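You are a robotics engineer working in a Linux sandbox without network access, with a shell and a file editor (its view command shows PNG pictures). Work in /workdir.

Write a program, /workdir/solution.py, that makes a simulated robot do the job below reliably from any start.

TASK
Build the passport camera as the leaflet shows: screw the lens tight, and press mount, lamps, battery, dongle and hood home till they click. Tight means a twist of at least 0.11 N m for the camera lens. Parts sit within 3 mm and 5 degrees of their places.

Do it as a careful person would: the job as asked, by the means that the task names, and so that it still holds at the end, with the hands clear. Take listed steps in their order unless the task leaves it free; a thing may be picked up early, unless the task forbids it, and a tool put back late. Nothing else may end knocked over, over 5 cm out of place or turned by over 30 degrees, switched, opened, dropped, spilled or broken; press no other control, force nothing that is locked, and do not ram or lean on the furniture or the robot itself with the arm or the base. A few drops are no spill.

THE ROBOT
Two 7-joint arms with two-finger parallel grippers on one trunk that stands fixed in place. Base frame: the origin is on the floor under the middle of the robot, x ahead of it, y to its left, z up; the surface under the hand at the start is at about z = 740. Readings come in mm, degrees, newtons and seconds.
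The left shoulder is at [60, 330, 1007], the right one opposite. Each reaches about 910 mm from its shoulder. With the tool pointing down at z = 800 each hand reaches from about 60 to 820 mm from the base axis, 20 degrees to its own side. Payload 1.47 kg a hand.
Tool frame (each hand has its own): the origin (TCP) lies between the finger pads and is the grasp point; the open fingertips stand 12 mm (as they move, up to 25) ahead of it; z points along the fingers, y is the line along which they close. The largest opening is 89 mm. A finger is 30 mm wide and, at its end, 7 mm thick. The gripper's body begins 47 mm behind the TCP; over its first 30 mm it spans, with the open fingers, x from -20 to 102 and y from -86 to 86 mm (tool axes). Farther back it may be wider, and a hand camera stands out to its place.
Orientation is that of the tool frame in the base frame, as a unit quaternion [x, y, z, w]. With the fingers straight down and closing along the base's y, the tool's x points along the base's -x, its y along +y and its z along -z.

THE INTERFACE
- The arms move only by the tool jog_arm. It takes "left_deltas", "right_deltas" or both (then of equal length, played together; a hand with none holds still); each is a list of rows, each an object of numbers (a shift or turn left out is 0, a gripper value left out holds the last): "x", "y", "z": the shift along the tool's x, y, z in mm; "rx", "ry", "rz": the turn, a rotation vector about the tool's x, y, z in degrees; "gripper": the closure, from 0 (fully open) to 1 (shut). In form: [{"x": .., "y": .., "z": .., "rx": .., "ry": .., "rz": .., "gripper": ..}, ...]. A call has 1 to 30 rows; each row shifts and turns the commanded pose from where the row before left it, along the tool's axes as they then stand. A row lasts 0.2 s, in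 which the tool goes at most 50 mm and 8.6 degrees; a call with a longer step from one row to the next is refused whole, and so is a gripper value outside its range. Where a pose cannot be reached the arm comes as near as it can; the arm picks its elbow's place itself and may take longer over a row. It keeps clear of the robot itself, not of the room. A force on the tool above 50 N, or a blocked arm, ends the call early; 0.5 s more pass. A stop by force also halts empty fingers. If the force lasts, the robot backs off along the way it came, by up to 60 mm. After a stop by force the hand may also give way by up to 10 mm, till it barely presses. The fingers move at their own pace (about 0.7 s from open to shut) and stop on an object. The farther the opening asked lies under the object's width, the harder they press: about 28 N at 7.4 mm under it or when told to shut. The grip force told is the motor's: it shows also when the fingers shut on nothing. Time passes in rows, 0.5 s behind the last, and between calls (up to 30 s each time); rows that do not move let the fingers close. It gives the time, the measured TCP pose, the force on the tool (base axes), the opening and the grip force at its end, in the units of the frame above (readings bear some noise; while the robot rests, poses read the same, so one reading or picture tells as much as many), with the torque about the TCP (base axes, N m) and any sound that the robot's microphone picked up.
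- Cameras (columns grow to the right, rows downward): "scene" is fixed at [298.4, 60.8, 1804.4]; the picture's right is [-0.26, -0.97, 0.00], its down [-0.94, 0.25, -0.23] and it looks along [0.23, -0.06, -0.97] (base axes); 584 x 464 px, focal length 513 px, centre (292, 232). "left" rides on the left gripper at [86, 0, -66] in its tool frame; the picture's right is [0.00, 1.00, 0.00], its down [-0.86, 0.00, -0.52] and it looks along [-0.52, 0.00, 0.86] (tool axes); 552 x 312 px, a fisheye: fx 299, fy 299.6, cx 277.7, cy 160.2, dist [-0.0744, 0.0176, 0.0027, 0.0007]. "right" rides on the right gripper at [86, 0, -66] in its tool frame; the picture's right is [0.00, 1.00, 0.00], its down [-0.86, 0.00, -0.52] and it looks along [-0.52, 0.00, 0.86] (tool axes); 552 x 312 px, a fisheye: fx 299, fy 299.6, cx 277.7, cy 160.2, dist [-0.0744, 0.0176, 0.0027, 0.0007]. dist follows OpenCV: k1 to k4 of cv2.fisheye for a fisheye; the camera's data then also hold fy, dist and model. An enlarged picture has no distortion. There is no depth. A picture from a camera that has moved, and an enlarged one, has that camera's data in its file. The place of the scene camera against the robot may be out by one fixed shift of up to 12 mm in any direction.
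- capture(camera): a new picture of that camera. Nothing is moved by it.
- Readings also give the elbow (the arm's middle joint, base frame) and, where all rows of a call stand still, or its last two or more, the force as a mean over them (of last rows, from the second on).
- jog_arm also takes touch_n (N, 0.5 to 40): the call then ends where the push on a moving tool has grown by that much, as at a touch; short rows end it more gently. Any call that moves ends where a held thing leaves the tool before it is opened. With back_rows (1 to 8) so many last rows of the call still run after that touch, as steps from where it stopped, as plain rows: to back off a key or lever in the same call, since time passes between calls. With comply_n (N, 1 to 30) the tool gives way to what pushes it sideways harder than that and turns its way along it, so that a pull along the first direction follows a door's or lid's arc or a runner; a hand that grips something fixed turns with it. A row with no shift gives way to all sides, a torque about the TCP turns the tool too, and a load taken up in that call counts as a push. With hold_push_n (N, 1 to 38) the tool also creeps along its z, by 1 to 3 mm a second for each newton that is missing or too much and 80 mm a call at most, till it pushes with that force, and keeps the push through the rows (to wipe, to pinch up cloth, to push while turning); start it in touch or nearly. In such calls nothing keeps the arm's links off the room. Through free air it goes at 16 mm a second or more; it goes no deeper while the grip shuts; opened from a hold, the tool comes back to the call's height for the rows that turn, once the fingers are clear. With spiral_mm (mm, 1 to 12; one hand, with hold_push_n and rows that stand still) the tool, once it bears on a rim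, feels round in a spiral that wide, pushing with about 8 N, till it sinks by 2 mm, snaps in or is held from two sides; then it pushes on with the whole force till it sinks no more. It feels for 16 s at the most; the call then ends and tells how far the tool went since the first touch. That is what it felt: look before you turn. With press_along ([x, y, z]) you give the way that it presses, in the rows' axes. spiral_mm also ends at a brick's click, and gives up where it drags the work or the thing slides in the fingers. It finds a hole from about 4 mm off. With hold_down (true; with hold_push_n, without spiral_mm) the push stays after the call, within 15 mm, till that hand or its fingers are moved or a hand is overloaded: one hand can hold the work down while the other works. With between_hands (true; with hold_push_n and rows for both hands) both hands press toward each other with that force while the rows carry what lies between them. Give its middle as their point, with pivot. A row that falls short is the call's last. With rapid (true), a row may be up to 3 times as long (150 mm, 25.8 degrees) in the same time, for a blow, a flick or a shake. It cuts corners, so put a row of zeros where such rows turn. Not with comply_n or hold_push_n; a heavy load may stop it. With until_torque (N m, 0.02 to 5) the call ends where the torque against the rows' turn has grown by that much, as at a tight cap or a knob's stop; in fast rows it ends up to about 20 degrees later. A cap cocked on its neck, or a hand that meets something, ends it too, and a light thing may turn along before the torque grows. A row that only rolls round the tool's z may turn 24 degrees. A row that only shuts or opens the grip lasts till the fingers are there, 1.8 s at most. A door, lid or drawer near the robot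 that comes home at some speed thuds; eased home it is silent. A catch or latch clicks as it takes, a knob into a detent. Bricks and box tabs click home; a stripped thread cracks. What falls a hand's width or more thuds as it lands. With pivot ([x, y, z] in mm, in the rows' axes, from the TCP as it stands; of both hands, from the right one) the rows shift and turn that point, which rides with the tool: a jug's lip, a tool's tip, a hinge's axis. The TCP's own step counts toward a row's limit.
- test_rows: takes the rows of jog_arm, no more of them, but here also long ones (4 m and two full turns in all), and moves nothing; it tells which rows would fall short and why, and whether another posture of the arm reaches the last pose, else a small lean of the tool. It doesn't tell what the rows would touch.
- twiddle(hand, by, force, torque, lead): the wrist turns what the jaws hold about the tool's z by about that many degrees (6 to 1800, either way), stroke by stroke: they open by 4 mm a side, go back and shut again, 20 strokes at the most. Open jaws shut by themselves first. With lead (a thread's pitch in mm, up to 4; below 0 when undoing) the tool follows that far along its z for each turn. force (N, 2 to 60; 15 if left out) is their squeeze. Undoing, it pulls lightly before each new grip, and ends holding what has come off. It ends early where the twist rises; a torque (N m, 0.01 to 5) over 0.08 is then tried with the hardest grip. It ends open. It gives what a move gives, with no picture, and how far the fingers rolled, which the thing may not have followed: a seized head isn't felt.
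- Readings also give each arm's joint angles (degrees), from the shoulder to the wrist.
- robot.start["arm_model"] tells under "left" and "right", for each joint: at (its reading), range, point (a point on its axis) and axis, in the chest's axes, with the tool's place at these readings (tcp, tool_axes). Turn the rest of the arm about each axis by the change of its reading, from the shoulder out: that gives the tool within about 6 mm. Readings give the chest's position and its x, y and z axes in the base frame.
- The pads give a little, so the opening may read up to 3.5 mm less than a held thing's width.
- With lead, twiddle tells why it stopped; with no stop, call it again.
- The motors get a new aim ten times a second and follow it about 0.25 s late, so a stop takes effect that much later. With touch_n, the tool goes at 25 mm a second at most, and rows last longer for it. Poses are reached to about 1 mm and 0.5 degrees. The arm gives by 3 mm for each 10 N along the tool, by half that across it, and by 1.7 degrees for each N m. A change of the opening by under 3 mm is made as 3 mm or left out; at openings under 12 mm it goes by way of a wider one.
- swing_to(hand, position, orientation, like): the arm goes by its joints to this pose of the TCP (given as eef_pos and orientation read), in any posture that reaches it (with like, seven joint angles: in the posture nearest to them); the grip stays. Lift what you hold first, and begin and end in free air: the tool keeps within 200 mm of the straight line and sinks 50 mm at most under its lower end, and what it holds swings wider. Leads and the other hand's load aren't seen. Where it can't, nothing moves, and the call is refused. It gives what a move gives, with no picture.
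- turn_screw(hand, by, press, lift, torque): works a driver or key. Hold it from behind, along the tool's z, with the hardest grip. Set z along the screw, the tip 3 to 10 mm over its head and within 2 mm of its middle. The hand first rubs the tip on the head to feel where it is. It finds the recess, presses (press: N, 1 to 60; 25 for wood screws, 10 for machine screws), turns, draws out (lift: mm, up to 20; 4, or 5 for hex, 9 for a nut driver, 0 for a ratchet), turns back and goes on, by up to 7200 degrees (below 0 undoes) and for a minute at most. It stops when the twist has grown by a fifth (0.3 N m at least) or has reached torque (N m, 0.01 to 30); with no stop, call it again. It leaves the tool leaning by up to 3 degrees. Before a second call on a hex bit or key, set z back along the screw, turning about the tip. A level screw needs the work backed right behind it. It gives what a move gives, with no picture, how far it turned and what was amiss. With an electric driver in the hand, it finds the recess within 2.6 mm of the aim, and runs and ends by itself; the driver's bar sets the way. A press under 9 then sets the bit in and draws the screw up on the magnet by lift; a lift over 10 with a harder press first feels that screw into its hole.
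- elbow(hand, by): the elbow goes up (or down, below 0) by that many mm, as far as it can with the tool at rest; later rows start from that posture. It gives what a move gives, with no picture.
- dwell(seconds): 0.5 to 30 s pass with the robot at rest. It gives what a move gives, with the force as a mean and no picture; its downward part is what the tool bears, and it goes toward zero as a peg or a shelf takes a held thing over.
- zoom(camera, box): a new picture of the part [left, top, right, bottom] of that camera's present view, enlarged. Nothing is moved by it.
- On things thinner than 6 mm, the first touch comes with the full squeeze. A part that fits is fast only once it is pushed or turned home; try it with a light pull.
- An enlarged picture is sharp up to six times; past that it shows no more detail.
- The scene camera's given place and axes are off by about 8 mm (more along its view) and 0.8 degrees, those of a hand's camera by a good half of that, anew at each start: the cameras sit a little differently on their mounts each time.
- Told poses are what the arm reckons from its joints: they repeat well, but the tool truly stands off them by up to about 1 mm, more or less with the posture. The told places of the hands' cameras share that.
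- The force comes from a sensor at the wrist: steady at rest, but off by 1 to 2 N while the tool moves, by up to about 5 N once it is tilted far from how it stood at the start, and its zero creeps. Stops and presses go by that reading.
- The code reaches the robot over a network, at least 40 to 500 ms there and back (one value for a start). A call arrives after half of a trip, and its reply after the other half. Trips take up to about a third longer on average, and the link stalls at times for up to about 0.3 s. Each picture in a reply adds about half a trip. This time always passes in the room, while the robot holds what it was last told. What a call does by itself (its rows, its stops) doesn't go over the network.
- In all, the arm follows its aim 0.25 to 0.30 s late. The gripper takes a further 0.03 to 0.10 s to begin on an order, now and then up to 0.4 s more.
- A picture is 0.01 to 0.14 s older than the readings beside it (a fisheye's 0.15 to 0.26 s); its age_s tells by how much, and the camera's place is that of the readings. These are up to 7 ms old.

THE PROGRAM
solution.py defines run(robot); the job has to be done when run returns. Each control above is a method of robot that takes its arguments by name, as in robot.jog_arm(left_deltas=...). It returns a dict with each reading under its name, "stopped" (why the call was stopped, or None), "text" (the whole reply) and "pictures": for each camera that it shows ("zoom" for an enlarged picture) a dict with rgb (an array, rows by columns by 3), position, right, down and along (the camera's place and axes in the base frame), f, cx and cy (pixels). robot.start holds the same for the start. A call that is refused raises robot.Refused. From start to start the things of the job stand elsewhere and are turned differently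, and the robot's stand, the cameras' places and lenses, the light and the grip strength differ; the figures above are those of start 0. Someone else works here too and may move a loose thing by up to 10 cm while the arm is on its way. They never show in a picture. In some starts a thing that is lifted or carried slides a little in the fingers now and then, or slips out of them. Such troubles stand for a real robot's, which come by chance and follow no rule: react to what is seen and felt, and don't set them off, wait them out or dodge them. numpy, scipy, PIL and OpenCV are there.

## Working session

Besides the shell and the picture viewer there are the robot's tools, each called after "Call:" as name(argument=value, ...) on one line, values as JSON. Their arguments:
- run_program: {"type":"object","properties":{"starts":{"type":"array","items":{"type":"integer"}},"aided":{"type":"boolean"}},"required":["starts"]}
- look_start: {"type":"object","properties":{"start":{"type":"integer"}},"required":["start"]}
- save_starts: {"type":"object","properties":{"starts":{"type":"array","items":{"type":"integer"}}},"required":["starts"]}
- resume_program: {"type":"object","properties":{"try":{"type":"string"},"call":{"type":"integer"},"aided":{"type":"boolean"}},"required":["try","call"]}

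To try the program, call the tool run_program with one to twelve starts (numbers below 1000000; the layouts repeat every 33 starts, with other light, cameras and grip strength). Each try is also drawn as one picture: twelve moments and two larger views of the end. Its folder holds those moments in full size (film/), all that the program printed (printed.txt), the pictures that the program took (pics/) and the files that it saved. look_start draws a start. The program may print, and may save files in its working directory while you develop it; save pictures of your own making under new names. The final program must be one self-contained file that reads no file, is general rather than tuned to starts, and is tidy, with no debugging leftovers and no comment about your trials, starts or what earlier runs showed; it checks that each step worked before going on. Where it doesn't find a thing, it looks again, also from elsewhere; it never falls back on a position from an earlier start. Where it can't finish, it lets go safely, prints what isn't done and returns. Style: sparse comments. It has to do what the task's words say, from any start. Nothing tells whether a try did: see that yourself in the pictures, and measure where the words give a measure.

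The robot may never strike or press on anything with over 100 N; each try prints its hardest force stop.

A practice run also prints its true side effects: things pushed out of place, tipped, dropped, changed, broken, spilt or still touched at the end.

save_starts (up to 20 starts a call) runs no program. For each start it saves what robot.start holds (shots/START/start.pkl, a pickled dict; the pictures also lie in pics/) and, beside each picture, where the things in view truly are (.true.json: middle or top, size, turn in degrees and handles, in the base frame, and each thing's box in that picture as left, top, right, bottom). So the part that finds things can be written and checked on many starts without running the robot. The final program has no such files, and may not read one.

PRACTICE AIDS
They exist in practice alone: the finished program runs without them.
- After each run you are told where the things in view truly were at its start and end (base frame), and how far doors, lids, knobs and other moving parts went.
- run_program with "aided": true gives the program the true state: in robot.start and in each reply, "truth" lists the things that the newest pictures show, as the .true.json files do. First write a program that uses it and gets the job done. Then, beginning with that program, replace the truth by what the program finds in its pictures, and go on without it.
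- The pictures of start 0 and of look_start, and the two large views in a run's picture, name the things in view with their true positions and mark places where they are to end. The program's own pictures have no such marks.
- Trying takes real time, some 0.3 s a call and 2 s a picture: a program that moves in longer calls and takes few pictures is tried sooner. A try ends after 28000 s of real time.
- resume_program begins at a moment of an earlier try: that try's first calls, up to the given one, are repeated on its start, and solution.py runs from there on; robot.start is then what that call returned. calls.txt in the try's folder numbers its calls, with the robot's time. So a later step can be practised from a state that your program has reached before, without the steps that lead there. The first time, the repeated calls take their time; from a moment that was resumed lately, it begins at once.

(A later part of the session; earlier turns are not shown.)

```bash
cd /workdir && cat src/p7*
```

```text
# ---------------------------------------------------------------- the job

class Job:
    def __init__(self, robot):
        self.sounds = Counter()
        self.arms = [Arm(robot, hand, self.sounds) for hand in HANDS]
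        self.world = World()
        self.rounds = 0
        self.pending = None
        self.silent = []

    # ---- getting about

    def travel(self, arm, goal, opening=None):
        for other in self.arms:
            if other is not arm and other.aim.p[1] * SIDE[other.hand] < 200 + max(goal.p[1] * SIDE[other.hand], 60):
                self.park(other)
        self.cross(arm, goal, opening)

    def cross(self, arm, goal, opening=None):
        """Goes to the goal, by way of the usual posture if need be."""
        if not (arm.contorted and norm(goal.p - arm.aim.p) > 80):
            with suppress(Shortfall):
                return self.fly(arm, goal, opening)
        rest = np.array([520, 280 * SIDE[arm.hand], 1000.0])
        try:
            self.fly(arm, Pose(rest, arm.aim.R))
        except Shortfall:
            arm.rise(rest[2] - arm.pose.p[2])
        arm.swing(Pose(rest, pointing(0)))
        self.fly(arm, goal, opening)

    def fly(self, arm, goal, opening=None):
        points = hand_points(round(max(arm.width, opening or 0)))
        if arm.held:
            outline_points = arm.held.pose(POINTS[arm.held.kind][::3])
            points = np.vstack([points, np.c_[outline_points, np.zeros(len(outline_points))]])
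        corners = route(arm, arm.aim, goal, points, self.world.obstacles())
        if opening is not None and norm(corners[0].p - arm.aim.p) > 3 and arm.aim.p[2] < TABLE + 100:
            arm.move(corners.pop(0))
        arm.move(*corners, opening=opening)

    def park(self, arm):
        side = SIDE[arm.hand]
        if arm.aim.p[1] * side < 520 or arm.aim.p[0] > 400:
            self.cross(arm, Pose(np.array([330, 530 * side, 960.0]), pointing(30 * side)))

    def stations(self, arm):
        """The poses to look over the table from; others in each round."""
        shift = [(0, 0), (25, -70), (-25, 60), (10, -120)][self.rounds % 4]
        return [Pose(np.array([x, y * SIDE[arm.hand], 1080.0]), pointing(0, 31 if x < 600 else 36))
                for x, y in np.add([(380, 230), (530, 290), (670, 230)], shift)]

    def prepare(self):
        arms = [arm for arm in self.arms if arm.offset is None]
        for arm in sorted(arms, key=lambda arm: -arm.pose.p[1] * SIDE[arm.hand]):
            arm.swing(self.stations(arm)[0])
        for arm in arms:
            arm.calibrate()

    def survey(self):
        views = []
        for arm in self.arms:
            stations, own = self.stations(arm), []
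            if self.world.housing:
                self.travel(arm, stations[0], OPEN)
            for pose in stations:
                arm.move(pose, opening=OPEN)
                own.append(arm.look())
            if arm.gain is None:
                arm.gain = white_balance(own)
                for view in own:
                    view.rgb *= np.float32(arm.gain)
            views += own
        self.world.update(views)

    # ---- taking a part

    def choose(self, thing, place, takers):
        """A plan to seat the thing, or to set it down at a better spot first; and whether it seats."""
        seat = self.world.housing @ at(*place)
        direct = plan_seating(takers, thing, seat, self.world)
        if direct is None or direct.cost > 13:
            relay = plan_relay(self.arms, takers, thing, seat, self.world)
            if relay and (direct is None or relay.cost + 1 < direct.cost):
                return relay, False
        return direct, True

    def examine(self, arm, thing):
        self.world.locate(arm.look(thing.middle, 0.5 * np.ptp(POINTS[thing.kind], axis=0).max() + 30), thing)

    def drag(self, thing):
        """Draws a thing that can't be gripped where it lies into free room, with the fingertips on its top."""
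        top = np.append(thing.middle[:2], thing.pose(POINTS[thing.kind])[:, 2].max())
        plan = plan_touch(self.arms, top, 0, self.world, thing)
        if plan:
            arm = plan.arm
            self.travel(arm, plan.grip.moved(15 * UP), 0)
            if arm.feel(plan.grip.moved((thing.bottom - top[2] - 2) * UP), 2):
                arm.push(4, np.tile(way_out(self.world, thing) / 12, (12, 1)))
            arm.rise(35)

    def take(self, thing, place):
        """Grips the thing; returns the plan and whether that leads to the seat."""
        plan = self.choose(thing, place, self.arms)[0] or plan_touch(self.arms, thing.middle + 15 * UP, 40, self.world, thing)
        for _ in range(5):
            if plan is None:
                self.drag(thing)
                raise Setback(f"there was no room to take the {thing.kind}")
            arm = plan.arm
            self.travel(arm, plan.grip.moved(LOOK_RISE * UP), plan.opening)
            self.examine(arm, thing)
            plan, seats = self.choose(thing, place, [arm])
            if plan is None:
                plan = self.choose(thing, place, self.arms)[0]
                continue
            above = plan.grip.moved(LOOK_RISE * UP)
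            if norm(above.p - arm.aim.p) < 14 and norm(rotvec(above.R @ arm.aim.R.T)) < 20:
                break
        else:
            raise Setback(f"the {thing.kind} looks different from each side")
        self.cross(arm, above, plan.opening)
        if arm.feel(plan.grip, 4, 5):
            if arm.pose.p[2] > plan.grip.p[2] + 3:
                arm.failed.append(plan.grip)
                if sum(norm(pose.p - plan.grip.p) < 30 for pose in arm.failed) > 1:
                    arm.rise(35)
                    self.drag(thing)
                raise Setback(f"the fingers met something over the {thing.kind}")
            arm.follow([arm.aim.moved(1.5 * UP)])
        arm.grip(plan.width - 8)
        if abs(arm.width - plan.width) > 3:
            arm.failed.append(plan.grip)
            arm.grip(plan.opening)
            raise Setback(f"the fingers missed the {thing.kind}")
        arm.held = Thing(thing.kind, centred(arm.pose, thing))
        self.world.loose.remove(thing)
        return plan, seats

    def set_down(self, arm, goal):
        """Lowers the held thing onto the table and lets go."""
        tool = goal @ arm.held.pose.inv()
        self.travel(arm, tool.moved(30 * UP))
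        if not arm.feel(tool.moved(10 * UP), 4, 5):
            arm.feel(tool.moved(-3 * UP), 1.5)
        self.world.loose.append(Thing(arm.held.kind, goal))
        arm.release(14)
        arm.rise(35)

    def put_aside(self, arm):
        thing = Thing(arm.held.kind, arm.aim @ arm.held.pose)
        plan = Plan(0, arm, arm.aim, arm.width, arm.width, None)
        options = [option._replace(cost=option.cost + rank / 2 + 20 * (1 - option.goal.R[2] @ thing.pose.R[2]) * (thing.kind != "dongle"))
                   for rank, spot in enumerate(free_spots(self.world, None, thing.middle - [120, 0, 0]))
                   for option in settings_down(plan, thing, spot, near(self.world.obstacles(), spot))]
        if not options:
            raise Setback("no room to set the part down")
        self.set_down(arm, cheapest(options).goal)

    def empty_hands(self):
        for arm in self.arms:
            if arm.pose.p[2] < TABLE + 150:
                arm.rise(25)
            try:
                if arm.held:
                    self.put_aside(arm)
            except Setback:
                if arm.held:
                    arm.feel(arm.aim.moved((TABLE - 3 - Thing(arm.held.kind, arm.aim @ arm.held.pose).bottom) * UP), 2)
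                    arm.release(14)
                arm.rise(35)

    # ---- seating a part

    def clicks_due(self):
        return sum(kind in CLICKING for kind, _ in self.world.seated) - len(self.silent)

    def sight(self, arm, place):
        """With the part over its seat: finds it in the fingers and gives the pose that it is to take."""
        world, kind = self.world, arm.held.kind
        view = arm.look(world.housing(place) + (PARTS[kind].rim + 8) * UP, 62)
        spread = [2, 0.4, 1, 0.3, 0.2 if kind == "dongle" else 2, 0.3]
        held, share = refit(view, kind, view.tool @ arm.held.pose, spread, axes=view.tool.R,
                            behind=world.pieces(world.assembly()) + view.front)
        if share < 0.2:
            raise Setback(f"the {kind} has shifted in the fingers")
        arm.held.pose = view.tool.inv() @ held
        seat = world.find_seat(view, place, PARTS[kind].base, Thing(kind, held).pieces())
        if is_round(kind):
            return Pose(seat.p, rot(*np.degrees(np.cross(held.R[:, 2], UP))) @ held.R)
        return Pose(seat.p, seat.R if seat.R[:, 0] @ held.R[:, 0] > 0 else seat.R @ rot(z=180))

    def lower(self, arm, home, radius):
        """Lowers the held part toward this pose of the tool and feels round; true once it is in its seat."""
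        kind = arm.held.kind
        part, clicks = PARTS[kind], arm.clicks + (kind in CLICKING)

        def higher_than(height):
            return not (kind in CLICKING and arm.clicks >= clicks) and arm.pose.p[2] - home.p[2] > height

        arm.move(home.moved((part.rim + 7) * UP))
        # A lens that meets its thread while gripped pries the mount loose, so it is let go just before.
        if not arm.feel(home.moved((part.drop if kind == "lens" else -3) * UP), 1.5) and kind == "lens":
            return True
        arm.push(5)
        if higher_than(part.catch + 1.2):
            arm.push_straight(4)
            arm.rub(radius)
        arm.push_straight(8)
        arm.push_home(home, clicks, *(14, 20) if kind in CLICKING else ())
        return not higher_than((part.rim + part.catch) / 2) or arm.enclosed()

    def insert(self, arm, goal, place):
        """Brings the held part into its seat."""
        kind = arm.held.kind
        rim = PARTS[kind].rim
        for radius in (2, 2.5, 3.5, 4):
            self.travel(arm, (goal @ arm.held.pose.inv()).moved(max(rim + 11, 52 - place[2]) * UP))
            goal = self.sight(arm, place)
            home = goal @ arm.held.pose.inv()
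            if self.lower(arm, home, radius):
                return
            # It stood on the rim, which tells how far it has slid in the fingers.
            slide = np.clip(arm.pose.p[2] - home.p[2] - rim - 1.5, 0, 6)
            arm.held.pose = arm.held.pose.moved(-slide * arm.pose.R[2])
            arm.rise(10)
        raise Setback(f"the {kind} does not go into its seat")

    def draw_near(self, arm):
        """With the board on its pins: draws the housing closer if no hand could stand upright over the lens."""
        lens = Pose(self.world.housing([*CENTRE, 90]), pointing(0))
        best = max(self.arms, key=lambda arm: spare_reach(arm, lens))
        lack, way = 18 - spare_reach(best, lens), (best.shoulder - lens.p) * FLAT
        if lack > 0:
            start = arm.pose.p
            arm.feel(arm.aim.moved(min(lack + 8, 40) * way / norm(way)), 2, 25)
            self.world.housing = self.world.housing.moved((arm.pose.p - start) * FLAT)
            arm.push_straight(2)

    def bring(self, kind, place):
        """Fetches a part, by way of a better spot if need be, and lets it go in its seat."""
        world = self.world
        for _ in range(4):
            things = [t for t in world.loose if t.kind == kind]
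            if not things:
                raise Setback(f"no {kind} is in sight")
            thing = max(things, key=lambda t: t.middle[0] + 1000 * min(t.score, 0.3) + 10 * world.level(t.middle))
            plan, seats = self.take(thing, place)
            if seats:
                break
            self.set_down(plan.arm, plan.goal)
        else:
            raise Setback(f"the {kind} cannot be brought to its seat")
        arm = plan.arm
        self.insert(arm, plan.goal, place)
        if kind == "board":
            self.draw_near(arm)
        world.seated.append((kind, place))
        self.pending = kind, place
        arm.release(7)
        arm.rise(TABLE + place[2] + POINTS[kind][:, 2].max() + 18 - (arm.pose.p[2] - tip(arm.width)))

    # ---- making it fast

    def press(self, kind, place, hard=False):
        """Presses a part with the fingertips till all has clicked; gives how far above home it then stands."""
        world, part = self.world, PARTS[kind]
        opening, face = part.press
        seat = world.housing(place)
        plan = plan_touch(self.arms, seat + face * UP, opening, world)
        if plan is None:
            raise Setback(f"no way to press the {kind}")
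        arm = plan.arm
        self.travel(arm, plan.grip.moved(25 * UP), opening)
        home = plan.grip.moved((world.find_seat(arm.look(seat, 85), place, None).p - seat) * FLAT)
        arm.move(home.moved((part.rim + 5) * UP))
        if arm.feel(home.moved(-4 * UP), 1.5):
            arm.push(5)
            if arm.pose.p[2] - home.p[2] > part.catch + 1.5 and kind not in CLICKING:
                arm.rub(3)
        height = arm.pose.p[2] - home.p[2]
        if -2.5 < height < part.rim + 1.5:
            arm.push_home(home, self.clicks_due(), 10, 18, 24, 28, 32, 35, 38, 38)
            if hard and arm.clicks < self.clicks_due() and arm.pose.p[2] > home.p[2] - 1.5:
                arm.shove()
            height = max(arm.pose.p[2] - home.p[2], 0)
        arm.rise(25)
        if not -2.5 < height < (part.rim + part.catch) / 2:
            world.seated.remove((kind, place))
            self.pending = None
            raise Setback(f"the {kind} is not in its seat")
        return height

    def screw(self, place):
        """Screws the lens tight with a light, well centred grip, which does not pry the mount loose."""
        centre = self.world.housing([*CENTRE, 70])
        arm = min(self.arms, key=lambda arm: norm(arm.aim.p - centre) - 200 * min(spare_reach(arm, Pose(centre + 25 * UP, pointing(0))), 5))
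        outward = bearing(centre - arm.shoulder)
        self.travel(arm, Pose(centre + 50 * UP, pointing(outward - 45)), 56)
        centre[:2] = self.world.find_seat(arm.look(centre, 62), place, "lens").p[:2]
        arm.move(Pose(centre + 45 * UP, pointing(outward - 45)))
        if arm.feel(Pose(centre, pointing(outward - 45)), 4, 5):
            raise Setback("the fingers met something beside the lens")
        for turn in (-45, 45):
            arm.move(Pose(centre, pointing(outward + turn)), opening=54)
            arm.grip(0)
            across_pads = arm.pose.R[:, 1] * FLAT
            centre = centre + across_pads * (across_pads @ (arm.pose.p - centre))
            arm.grip(54)
        for _ in range(6):
            arm.move(Pose(centre, pointing(outward + 45)), opening=54)
            turned, tight = arm.twiddle(600, 0.18)
            if tight and turned < 15:
                arm.rise(55)
                return
        raise Setback("the lens does not get tight")

    def fasten(self, kind, place):
        """Sees to it that the part last brought is home, and that all before it still are."""
        if kind not in CLICKING:
            self.press(kind, place)
        if kind == "lens":
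            self.screw(place)
            if self.press(kind, place) > 2:
                raise Setback("the lens is not screwed down")
        stack = [step for step in self.world.seated if step[1][:2] == CENTRE]
        others = [step for step in self.world.seated if step not in stack[:-1] and self.sounds["pop"]]
        others.sort(key=lambda step: norm(np.subtract(step[1], place)))
        for rank, step in enumerate([(kind, place)] * 2 + others):
            if self.arms[0].clicks >= self.clicks_due():
                return
            self.press(*step, hard=rank == 1)
        self.silent += [kind if kind in CLICKING else "mount"] * (self.clicks_due() - self.arms[0].clicks)

    # ---- the whole

    def remaining(self):
        """The parts still to go on, step by step."""
        steps = [[item for item in step if item not in self.world.seated or item == self.pending] for step in STEPS]
        return [step for step in steps if step]

    def install(self):
        step = self.pending or max(self.remaining()[0], key=lambda item: self.world.housing(item[1])[0])
        if not self.pending:
            self.bring(*step)
        self.fasten(*step)
        self.pending = None

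    def build(self):
        setbacks = 0
        while self.remaining() and setbacks < 7 and self.rounds < 30:
            try:
                self.empty_hands()
                self.prepare()
                self.survey()
                while self.remaining():
                    self.install()
                    setbacks = 0
            except (Setback, ValueError, cv2.error) as setback:
                print(f"Looking again: {setback}")
                setbacks += 1
            self.rounds += 1

    def finish(self):
        self.empty_hands()
        for arm in self.arms:
            try:
                if self.world.housing:
                    self.park(arm)
            except Setback:
                arm.rise(100)
        undone = [f"fit the {kind}" for step in self.remaining() for kind, _ in step]
        undone += [f"click the {kind} home" for kind in self.silent]
        print("Not done: " + ", ".join(undone) if undone else "The camera is built.")


def run(robot):
    job = Job(robot)
    job.build()
    job.finish()
```

```bash
cd /workdir && cat src/p1* src/p2* src/p6*
```

```text
"""Builds the passport camera: finds each part with the hand cameras, plans a grip that
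reaches both the part and its seat, aims by sight and presses or screws the part home."""
import re
from collections import Counter, namedtuple
from contextlib import suppress
from copy import copy
from functools import lru_cache
from itertools import product

import cv2
import numpy as np
from scipy.spatial.transform import Rotation

TABLE = 740.0
UP = np.array([0.0, 0.0, 1.0])
FLAT = 1 - UP
HANDS = ("left", "right")
SIDE = {"left": 1, "right": -1}
OPEN = 88.8


class Setback(Exception):
    """A step did not work; the part has to be found and taken anew."""


class Shortfall(Setback):
    """A hand did not get where it was sent."""


def rot(x=0.0, y=0.0, z=0.0):
    return Rotation.from_rotvec([x, y, z], degrees=True).as_matrix()


def rotvec(R):
    return Rotation.from_matrix(R).as_rotvec(degrees=True)


def norm(v):
    return np.linalg.norm(v, axis=-1)


def wrap(angle):
    return (angle + 180) % 360 - 180


def bearing(v):
    return np.degrees(np.arctan2(v[1], v[0]))


class Pose(namedtuple("Pose", "p R")):
    def __matmul__(self, other):
        return Pose(self.p + self.R @ other.p, self.R @ other.R)

    def __call__(self, points):
        return np.asarray(points, float) @ self.R.T + self.p

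    def inv(self):
        return Pose(-self.R.T @ self.p, self.R.T)

    def moved(self, shift):
        return Pose(self.p + shift, self.R)

    def turned(self, R):
        return Pose(self.p, R @ self.R)


def at(x, y, z, yaw=0.0):
    return Pose(np.array([x, y, z], float), rot(z=yaw))


def pointing(yaw, pitch=0.0):
    """Tool axes: fingers down, camera toward yaw, fingers swung toward the camera by pitch."""
    (cy, cp), (sy, sp) = np.cos(np.radians([yaw, pitch])), np.sin(np.radians([yaw, pitch]))
    return np.array([[cy * cp, sy, cy * sp], [sy * cp, -cy, sy * sp], [sp, 0, -cp]])


def yaw_pitch(R):
    return bearing(R[:, 1]) + 90, np.degrees(np.arctan2(R[2, 0], -R[2, 2]))


def tip(width):
    """How far the fingertips stand ahead of the TCP."""
    return np.sqrt(56 ** 2 - (width / 2 - 8.5) ** 2) - 30.8


# ---------------------------------------------------------------- shapes

# Red, green, blue and spread of hue of each colour, once the table is balanced to TABLE_GREEN.
TABLE_GREEN = (158, 184, 155)
COLOURS = {
    "table": [(170, 194, 168, 1.2), (157, 183, 154, 1.0), (153, 183, 151, 1.2)],
    "white": [(275, 304, 284, 1.8), (240, 253, 244, 1.4), (215, 227, 201, 1.8)],
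    "grey": [(98, 105, 104, 1.3), (67, 78, 72, 1.4)],
    "black": [(38, 45, 38, 2.5), (39, 41, 36, 5.2)],
    "green": [(86, 132, 82, 5.7), (58, 118, 68, 4.2)],
    "blue": [(85, 112, 137, 4.0), (61, 92, 137, 3.7)],
    "navy": [(54, 61, 87, 5.8)],
    "teal": [(102, 173, 151, 10.3)],
    "yellow": [(197, 213, 158, 2.9), (182, 168, 60, 4.4), (149, 154, 76, 5.3)],
    "orange": [(159, 114, 73, 3.8), (161, 95, 50, 5.8)],
    "red": [(162, 58, 46, 8.7), (119, 70, 65, 7.5)],
    "purple": [(123, 99, 159, 3.2), (108, 97, 127, 4.1), (91, 67, 126, 4.9)],
}
# The colours that a face may show, and the shade that its edges are sought by.
LOOKS = {
    "table": (("table",), (150, 175, 147)),
    "white": (("white",), (225, 228, 215)),
    "grey": (("grey",), (95, 100, 100)),
    "black": (("black", "navy"), (30, 32, 29)),
    "green": (("green",), (58, 120, 68)),
    "blue": (("blue", "navy"), (62, 94, 145)),
    "glass": (("navy", "blue"), (42, 50, 85)),
    "teal": (("teal", "white"), (78, 168, 148)),
    "yellow": (("yellow",), (175, 160, 55)),
    "label": (("yellow", "white"), (215, 200, 80)),
    "orange": (("orange", "red"), (185, 95, 42)),
    "red": (("red",), (175, 48, 38)),
    "purple": (("purple",), (105, 68, 140)),
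    "steel": (("white", "grey", "black"), None),
    "hole": ((), (20, 35, 35)),
    "wall": ((), (100, 105, 105)),
    "mirror": ((), (100, 115, 100)),
    "finger": ((), (30, 32, 29)),
}


def ring(r, z, x=0.0, y=0.0, n=40):
    a = np.linspace(0, 2 * np.pi, n, endpoint=False)
    return np.c_[x + r * np.cos(a), y + r * np.sin(a), np.full(n, z)]


def slab(hx, hy, z, x=0.0, y=0.0, r=0.0):
    a = np.radians(np.repeat([0, 90, 180, 270], 4) + np.tile([0, 30, 60, 90], 4))
    sx, sy = np.repeat([1, -1, -1, 1], 4), np.repeat([1, 1, -1, -1], 4)
    return np.c_[x + sx * (hx - r) + r * np.cos(a), y + sy * (hy - r) + r * np.sin(a), np.full(16, z)]


def solid(look, *outlines):
    return look, np.vstack(outlines)


def drum(look, r, z0, z1, x=0.0, y=0.0):
    return solid(look, ring(r, z0, x, y), ring(r, z1, x, y))


def block(look, hx, hy, z0, z1, x=0.0, y=0.0, r=0.0):
    steps = [(r * (1 - np.sin(a)), r * (1 - np.cos(a))) for a in np.radians([0, 30, 60, 90] if r else [0])]
    return solid(look, *[slab(hx - i, hy - i, z, x, y, r - i) for i, d in steps for z in (z0 + d, z1 - d)])


def pin_holes(z):
    return [solid("hole", ring(3.1, z, 19 * s, 19 * s)) for s in (1, -1)]


def lamp(colour):
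    dome = [ring(9.5 * np.cos(a), 15.3 + 5.2 * np.sin(a)) for a in np.radians(np.arange(0, 90, 14))]
    return [drum("mirror", 9.45, 0, 6.1), solid(colour, ring(9.5, 6.1), *dome)]


def socket(colour, x, y):
    return [drum("wall" if colour == "white" else "mirror", 13.55, 26, 32, x, y),
            solid(colour, ring(13.55, 32, x, y)), solid("wall", ring(9.7, 32, x, y))]


def recess(x, y, outer, inner, z):
    return [block("wall", *outer, 26, z, x, y), solid("white", slab(*outer, z, x, y)),
            solid("wall", slab(*inner, z, x, y))]


RAILS = 10.0
CENTRE = (-30.0, 0.0)
BAY = (88.0, 30.0)
PORT = (88.0, -45.0)
SOCKETS = [(CENTRE[0] + 60 * np.cos(k * np.pi / 4), 60 * np.sin(k * np.pi / 4)) for k in range(8)]

# Convex pieces, listed from the bottom up in each thing's own frame.
SHAPES = {
    "housing": [block("grey", 115, 77.5, 0, 26, r=2)]
    + [piece for k, xy in enumerate(SOCKETS) for piece in socket("white" if k % 4 else "red", *xy)]
    + recess(*BAY, (20.6, 29.6), (17.6, 26.6), 33) + recess(*PORT, (11.45, 7.7), (6.35, 2.6), 35)
    + [drum("mirror", 2.2, 26, 41, CENTRE[0] + s, s) for s in (19, -19)],
    "board": [block("green", 26, 26, 0, 4), *pin_holes(4), drum("green", 8, 4, 11.5),
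              solid("white", ring(8, 11.5)), solid("purple", slab(5, 4, 11.5))],
    "mount": [block("blue", 26, 26, 0, 8), *pin_holes(8), drum("blue", 16, 8, 14),
              solid("white", ring(16, 14)), solid("wall", ring(12.45, 14))],
    "filter": [drum("yellow", 12, 0, 10), solid("teal", ring(9.3, 10))],
    "pod": lamp("white"),
    "emitter": lamp("red"),
    "dongle": [block("steel", 6, 2.25, 0, 9.5), block("purple", 9.3, 5.95, 9.5, 44, r=2.8)],
    "battery": [block("black", 17, 26, 0, 21.8, r=3), solid("label", slab(13.6, 18.1, 21.8))],
    "lens": [drum("black", 21, 0, 14), drum("mirror", 21.4, 14, 24), drum("black", 21, 24, 36),
             drum("black", 17.5, 36, 44), solid("glass", ring(14.4, 44))],
    "hood": [drum("orange", 21.8, 0, 10), solid("orange", ring(21.8, 9), ring(25.95, 12.6), ring(25.95, 24)),
             solid("mirror", ring(23.3, 24))],
}


POINTS = {kind: np.vstack([points for _, points in shape]) for kind, shape in SHAPES.items()}

# colour: what it is found by        widths: across its x and y (one if round)
# middle: height of the grip point   lows: heights of the fingertips over its underside
# rim, catch, drop: how far above home it meets its seat, comes to rest in it, may be let go
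# press: opening of the fingertips that press it, and height of the face that they press
# base: what it is aimed at          lean: largest tilt of the tool at the seat
# rests: turns by which it may lie
Part = namedtuple("Part", "colour widths middle lows rim catch drop press base lean rests")
UPRIGHT, LYING, FLIPPED, SIDEWAYS = (0, 0), (90, 0), (180, 0), (0, 90)
PARTS = {
    "board": Part("green", (52, 52), 2, (-2, 1), 15, 2, 4, (22, 4), "housing", 25, [UPRIGHT]),
    "mount": Part("blue", (52, 52), 4, (1.8,), 11, 2, 0, (19, 14), "housing", 25, [UPRIGHT]),
    "filter": Part("yellow", (24,), 5, (3.2,), 6, 2.8, 4.5, (0, 10), "mount", 15, [UPRIGHT, LYING]),
    "pod": Part("white", (18.9,), 10, (8, 10), 6, 2, 0, (0, 20.5), "housing", 40, [UPRIGHT, LYING]),
    "emitter": Part("red", (18.9,), 10, (8, 10), 6, 2, 0, (0, 20.5), "housing", 40, [UPRIGHT, LYING]),
    "battery": Part("black", (34, 52), 11, (9.5,), 7, 4.2, 0, (0, 21.8), "housing", 32, [UPRIGHT, LYING, SIDEWAYS, FLIPPED]),
    "dongle": Part("purple", (18.6, 12), 32, (25,), 9, 4.5, 0, (0, 44), "housing", 58, [LYING, SIDEWAYS]),
    "lens": Part("black", (42,), 22, (16,), 5.5, 2.3, 4.3, (29, 44), "mount", 0, [UPRIGHT, LYING, FLIPPED]),
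    "hood": Part("orange", (51.6,), 18, (10,), 8, 2, 0, (40, 24), "lens", 25, [UPRIGHT, FLIPPED, LYING]),
}
CLICKING = ("mount", "pod", "emitter", "battery", "dongle", "hood")
# The leaflet's steps, with each part's place on the housing.
STEPS = [
    [("board", (*CENTRE, 26))],
    [("mount", (*CENTRE, 30))],
    [("filter", (*CENTRE, 38))],
    [("pod" if k % 4 else "emitter", (*xy, 26)) for k, xy in enumerate(SOCKETS)],
    [("battery", (*BAY, 26))],
    [("dongle", (*PORT, 26))],
    [("lens", (*CENTRE, 38.6))],
    [("hood", (*CENTRE, 75))],
]


def finger_shape(width):
    t = tip(width)
    return [piece for s in (1, -1) for piece in (
        block("finger", 16.5, 4.5, t - 48, t + 1, y=s * (width / 2 + 4.3)),
        block("finger", 9, 4.5, t - 48, t - 9, y=s * (width / 2 + 11)),
        block("finger", 19, 22, -70, t - 42, y=s * (width / 2 + 22)))]


# ---------------------------------------------------------------- one arm

POSTURE = [5.0, -10.0, 0.0, 120.0, 0.0, 60.0, 5.0]


class Arm:
    def __init__(self, robot, hand, sounds):
        self.robot, self.hand, self.sounds = robot, hand, sounds
        self.shoulder = np.array([60.0, 330.0 * SIDE[hand], 1007.0])
        self.mount = self.offset = self.gain = self.wide = self.held = None
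        self.failed = []
        self.call("dwell", seconds=0.5)
        self.aim, self.readings = self.pose, 1

    def call(self, name, **arguments):
        try:
            reply = getattr(self.robot, name)(**arguments)
        except self.robot.Refused as refusal:
            raise Setback(f"{name} was refused: {refusal}") from None
        if f"{self.hand}_eef_pos" in reply:
            self.pose = Pose(np.array(reply[f"{self.hand}_eef_pos"], float),
                             Rotation.from_quat(reply[f"{self.hand}_orientation"]).as_matrix())
            self.width = reply[f"{self.hand}_width"]
            self.joints = np.array(reply[f"{self.hand}_joint angles"])
            self.force = np.array(reply[f"{self.hand}_ft_force"])
        self.sounds.update(re.findall("snap|click|pop", "".join(re.findall("heard:.*", reply["text"]))))
        if self.held and "held thing left the tool" in (reply["stopped"] or ""):
            self.held, self.aim, self.readings = None, self.pose, 0
            raise Setback("the part slipped out of the fingers")
        return reply

    @property
    def clicks(self):
        """How many parts have clicked home and not popped out again."""
        return self.sounds["snap"] + self.sounds["click"] - self.sounds["pop"]

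    @property
    def contorted(self):
        """Whether the shoulder or the wrist has drifted over into its mirrored posture, where joints soon run out."""
        return abs(self.joints[2]) > 75 or abs(self.joints[4]) > 110

    def reluctance(self, pose):
        """A cost for turning the hand far, and for poses like those that failed."""
        again = sum(norm(pose.p - other.p) < 30 and abs(pose.R[:, 1] @ other.R[:, 1]) > 0.95 for other in self.failed)
        return abs(twist(self, pose) - twist(self, self.aim)) / 250 + norm(pose.p - self.aim.p) / 500 + 3 * again

    def jog(self, rows, **options):
        return self.call("jog_arm", **{f"{self.hand}_deltas": rows}, **options)

    def follow(self, poses, opening=None, **options):
        """Runs through the poses; returns why it stopped early, if it did."""
        rows = []
        for a, b in zip([self.aim, *poses], poses):
            step = a.inv() @ b
            rows.append(dict(zip(("x", "y", "z", "rx", "ry", "rz"), map(float, [*step.p, *rotvec(step.R)]))))
        rows.append({})
        if opening is not None:
            rows[0]["gripper"] = float(1 - opening / OPEN)
        for first in range(0, len(rows), 30):
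            stopped = self.jog(rows[first:first + 30], **options)["stopped"]
            if stopped:
                self.aim, self.readings = self.pose, 0
                return stopped
        # The commanded pose is not told: it is reckoned from the rows and from the mean of the readings.
        self.readings += 1
        goal, share = [self.aim, *poses][-1], 1 / min(self.readings, 8)
        if norm(self.pose.p - goal.p) > 2.5:
            share, self.readings = 1, 0
        self.aim = goal.moved(share * (self.pose.p - goal.p)).turned(rot(*share * rotvec(self.pose.R @ goal.R.T)))
        return None

    def move(self, *corners, opening=None):
        for allowed in (3.5, 3.5, 6):
            poses = [pose for a, b in zip([self.aim, *corners], corners) for pose in sweep(self, a, b)]
            stopped = self.follow(poses, opening)
            goal, corners = corners[-1], corners[-1:]
            miss = norm(self.pose.p - goal.p) + 2 * norm(rotvec(self.pose.R @ goal.R.T))
            if stopped or miss > 25:
                break
            if miss < allowed:
                return
        self.failed.append(goal)
        raise Shortfall(f"the {self.hand} hand did not get there")

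    def rise(self, height):
        while height > 10 and spare_reach(self, self.aim.moved(height * UP)) < 2:
            height -= 5
        goal = self.aim.moved(height * UP)
        if "left the tool" in (self.follow(sweep(self, self.aim, goal, 20)) or ""):
            self.follow(sweep(self, self.aim, goal, 20))

    def feel(self, goal, step, force=4.0):
        """Goes toward the goal in short rows; true if something was touched."""
        self.zero = self.force
        count = int(np.ceil(norm(goal.p - self.aim.p) / step)) or 1
        turn = rotvec(goal.R @ self.aim.R.T)
        poses = [self.aim.moved(s * (goal.p - self.aim.p)).turned(rot(*s * turn)) for s in np.arange(1, count + 1) / count]
        return self.follow(poses, touch_n=force) is not None

    def grip(self, opening):
        self.jog([{"gripper": float(1 - opening / OPEN)}])

    def release(self, gap):
        self.held = None
        self.grip(min(self.width + gap, OPEN))

    def downward(self):
        """The way to press down, leaning toward the shoulder against the arm's give."""
        outward = (self.pose.p - self.shoulder) * FLAT
        return -UP - 0.28 * self.pose.R[2, 2] ** 2 * outward / norm(outward)

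    def push(self, force, shifts=np.zeros((5, 3))):
        rows = [dict(zip("xyz", map(float, shift))) for shift in shifts @ self.pose.R]
        self.jog(rows, hold_push_n=force, press_along=(self.downward() @ self.pose.R).tolist())
        self.aim, self.readings = self.pose, 0

    def push_straight(self, force, anchor=None):
        """Presses down and gives way to what bore sideways, but comes back from a drift off the anchor."""
        shifts = np.zeros((5, 3))
        shifts[0] = np.clip((self.force - self.zero) / 4 + (0 if anchor is None else anchor - self.pose.p), -2.5, 2.5) * FLAT
        self.push(force, shifts)

    def push_home(self, home, clicks, *forces):
        """Presses ever harder till so many clicks are reached or the fingers slip past home, then eases off."""
        anchor = self.pose.p
        for force in forces:
            if self.clicks < clicks and self.pose.p[2] > min(home.p[2], anchor[2] - 1) - 1.5:
                self.push_straight(force, anchor)
        self.push(2)

    def shove(self):
        """Presses a little harder than a held push can."""
        self.feel(self.aim.moved(50 * self.downward()), 2, 40)
        self.push(2)

    def enclosed(self):
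        """Whether the held part, eased off what it rests on, is kept from moving sideways."""
        self.rise(1 + 0.85 * np.clip(self.force[2] - self.zero[2], 2, 5))
        places = []
        for shift in (4, -8, 4):
            self.jog([{"y": shift}, {}, {}])
            places.append(self.pose.p)
        return norm(places[0] - places[1]) < 3

    def rub(self, radius):
        """Circles out and back under a light push, so that the held part finds its hole."""
        turn = np.arange(28) * np.pi / 4
        reach = radius * np.interp(turn, [0, 5 * np.pi, 6 * np.pi, turn[-1]], [0.3, 1, 1, 0])
        path = reach[:, None] * np.c_[np.cos(turn), np.sin(turn), 0 * turn]
        self.push(4, np.diff(path, axis=0, prepend=0, append=np.zeros((2, 3))))

    def twiddle(self, degrees, torque):
        """Screws with a light grip and rolls the wrist back; gives the degrees turned and whether the torque was met."""
        reply = self.call("twiddle", hand=self.hand, by=degrees, force=3, torque=torque, lead=1.0)
        self.aim, self.readings = self.pose, 0
        self.grip(60)
        excess = SIDE[self.hand] * (self.joints[6] - np.clip(self.joints[6], -90, 90))
        if excess:
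            self.follow([self.aim @ at(0, 0, 0, turn) for turn in np.linspace(0, excess, 13)[1:]])
        return float(re.search(r"rolled: (\S+)", reply["text"])[1]), "torque" in (reply["stopped"] or "")

    def swing(self, pose):
        self.call("swing_to", hand=self.hand, position=pose.p.tolist(),
                  orientation=Rotation.from_matrix(pose.R).as_quat().tolist(), like=POSTURE)
        self.aim, self.readings = pose, 8

    def look(self, point=None, radius=None):
        """A picture from the hand's camera, enlarged about a point if one is given."""
        if point is None:
            reply = self.call("capture", camera=self.hand)
        else:
            camera = self.pose @ self.mount @ (self.offset or at(0, 0, 0))
            half = min(self.wide.shot["f"] * radius / norm(point - camera.p), 155)
            middle = np.clip(self.wide.project(point, camera), 0.6 * half, self.wide.size - 0.6 * half)
            box = np.clip([middle - half, middle + half], 0, self.wide.size)
            reply = self.call("zoom", camera=self.hand, box=[int(v) for v in box.ravel()])
        view = View(next(iter(reply["pictures"].values())), self.offset, 1.0 if self.gain is None else self.gain)
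        if self.mount is None:
            self.mount, self.wide = self.pose.inv() @ view.told, view
        view.tool = view.told @ self.mount.inv()
        view.front = [(look, view.tool(points)) for look, points in finger_shape(self.width)]
        return view

    def calibrate(self):
        self.call("dwell", seconds=1)
        self.mount = None
        self.look()
        views = [self.look(self.pose([0, 50 * s, 0]), 25) for s in (1, -1)]
        widths = [self.width] * 2
        self.grip(22)
        self.call("dwell", seconds=0.5)
        views.append(self.look(self.pose([0, 0, 8]), 30))
        offset, share = calibrate(views, widths + [self.width])
        self.grip(OPEN)
        if share < 0.4:
            raise Setback(f"the {self.hand} camera does not show the fingers clearly")
        self.offset = offset
```

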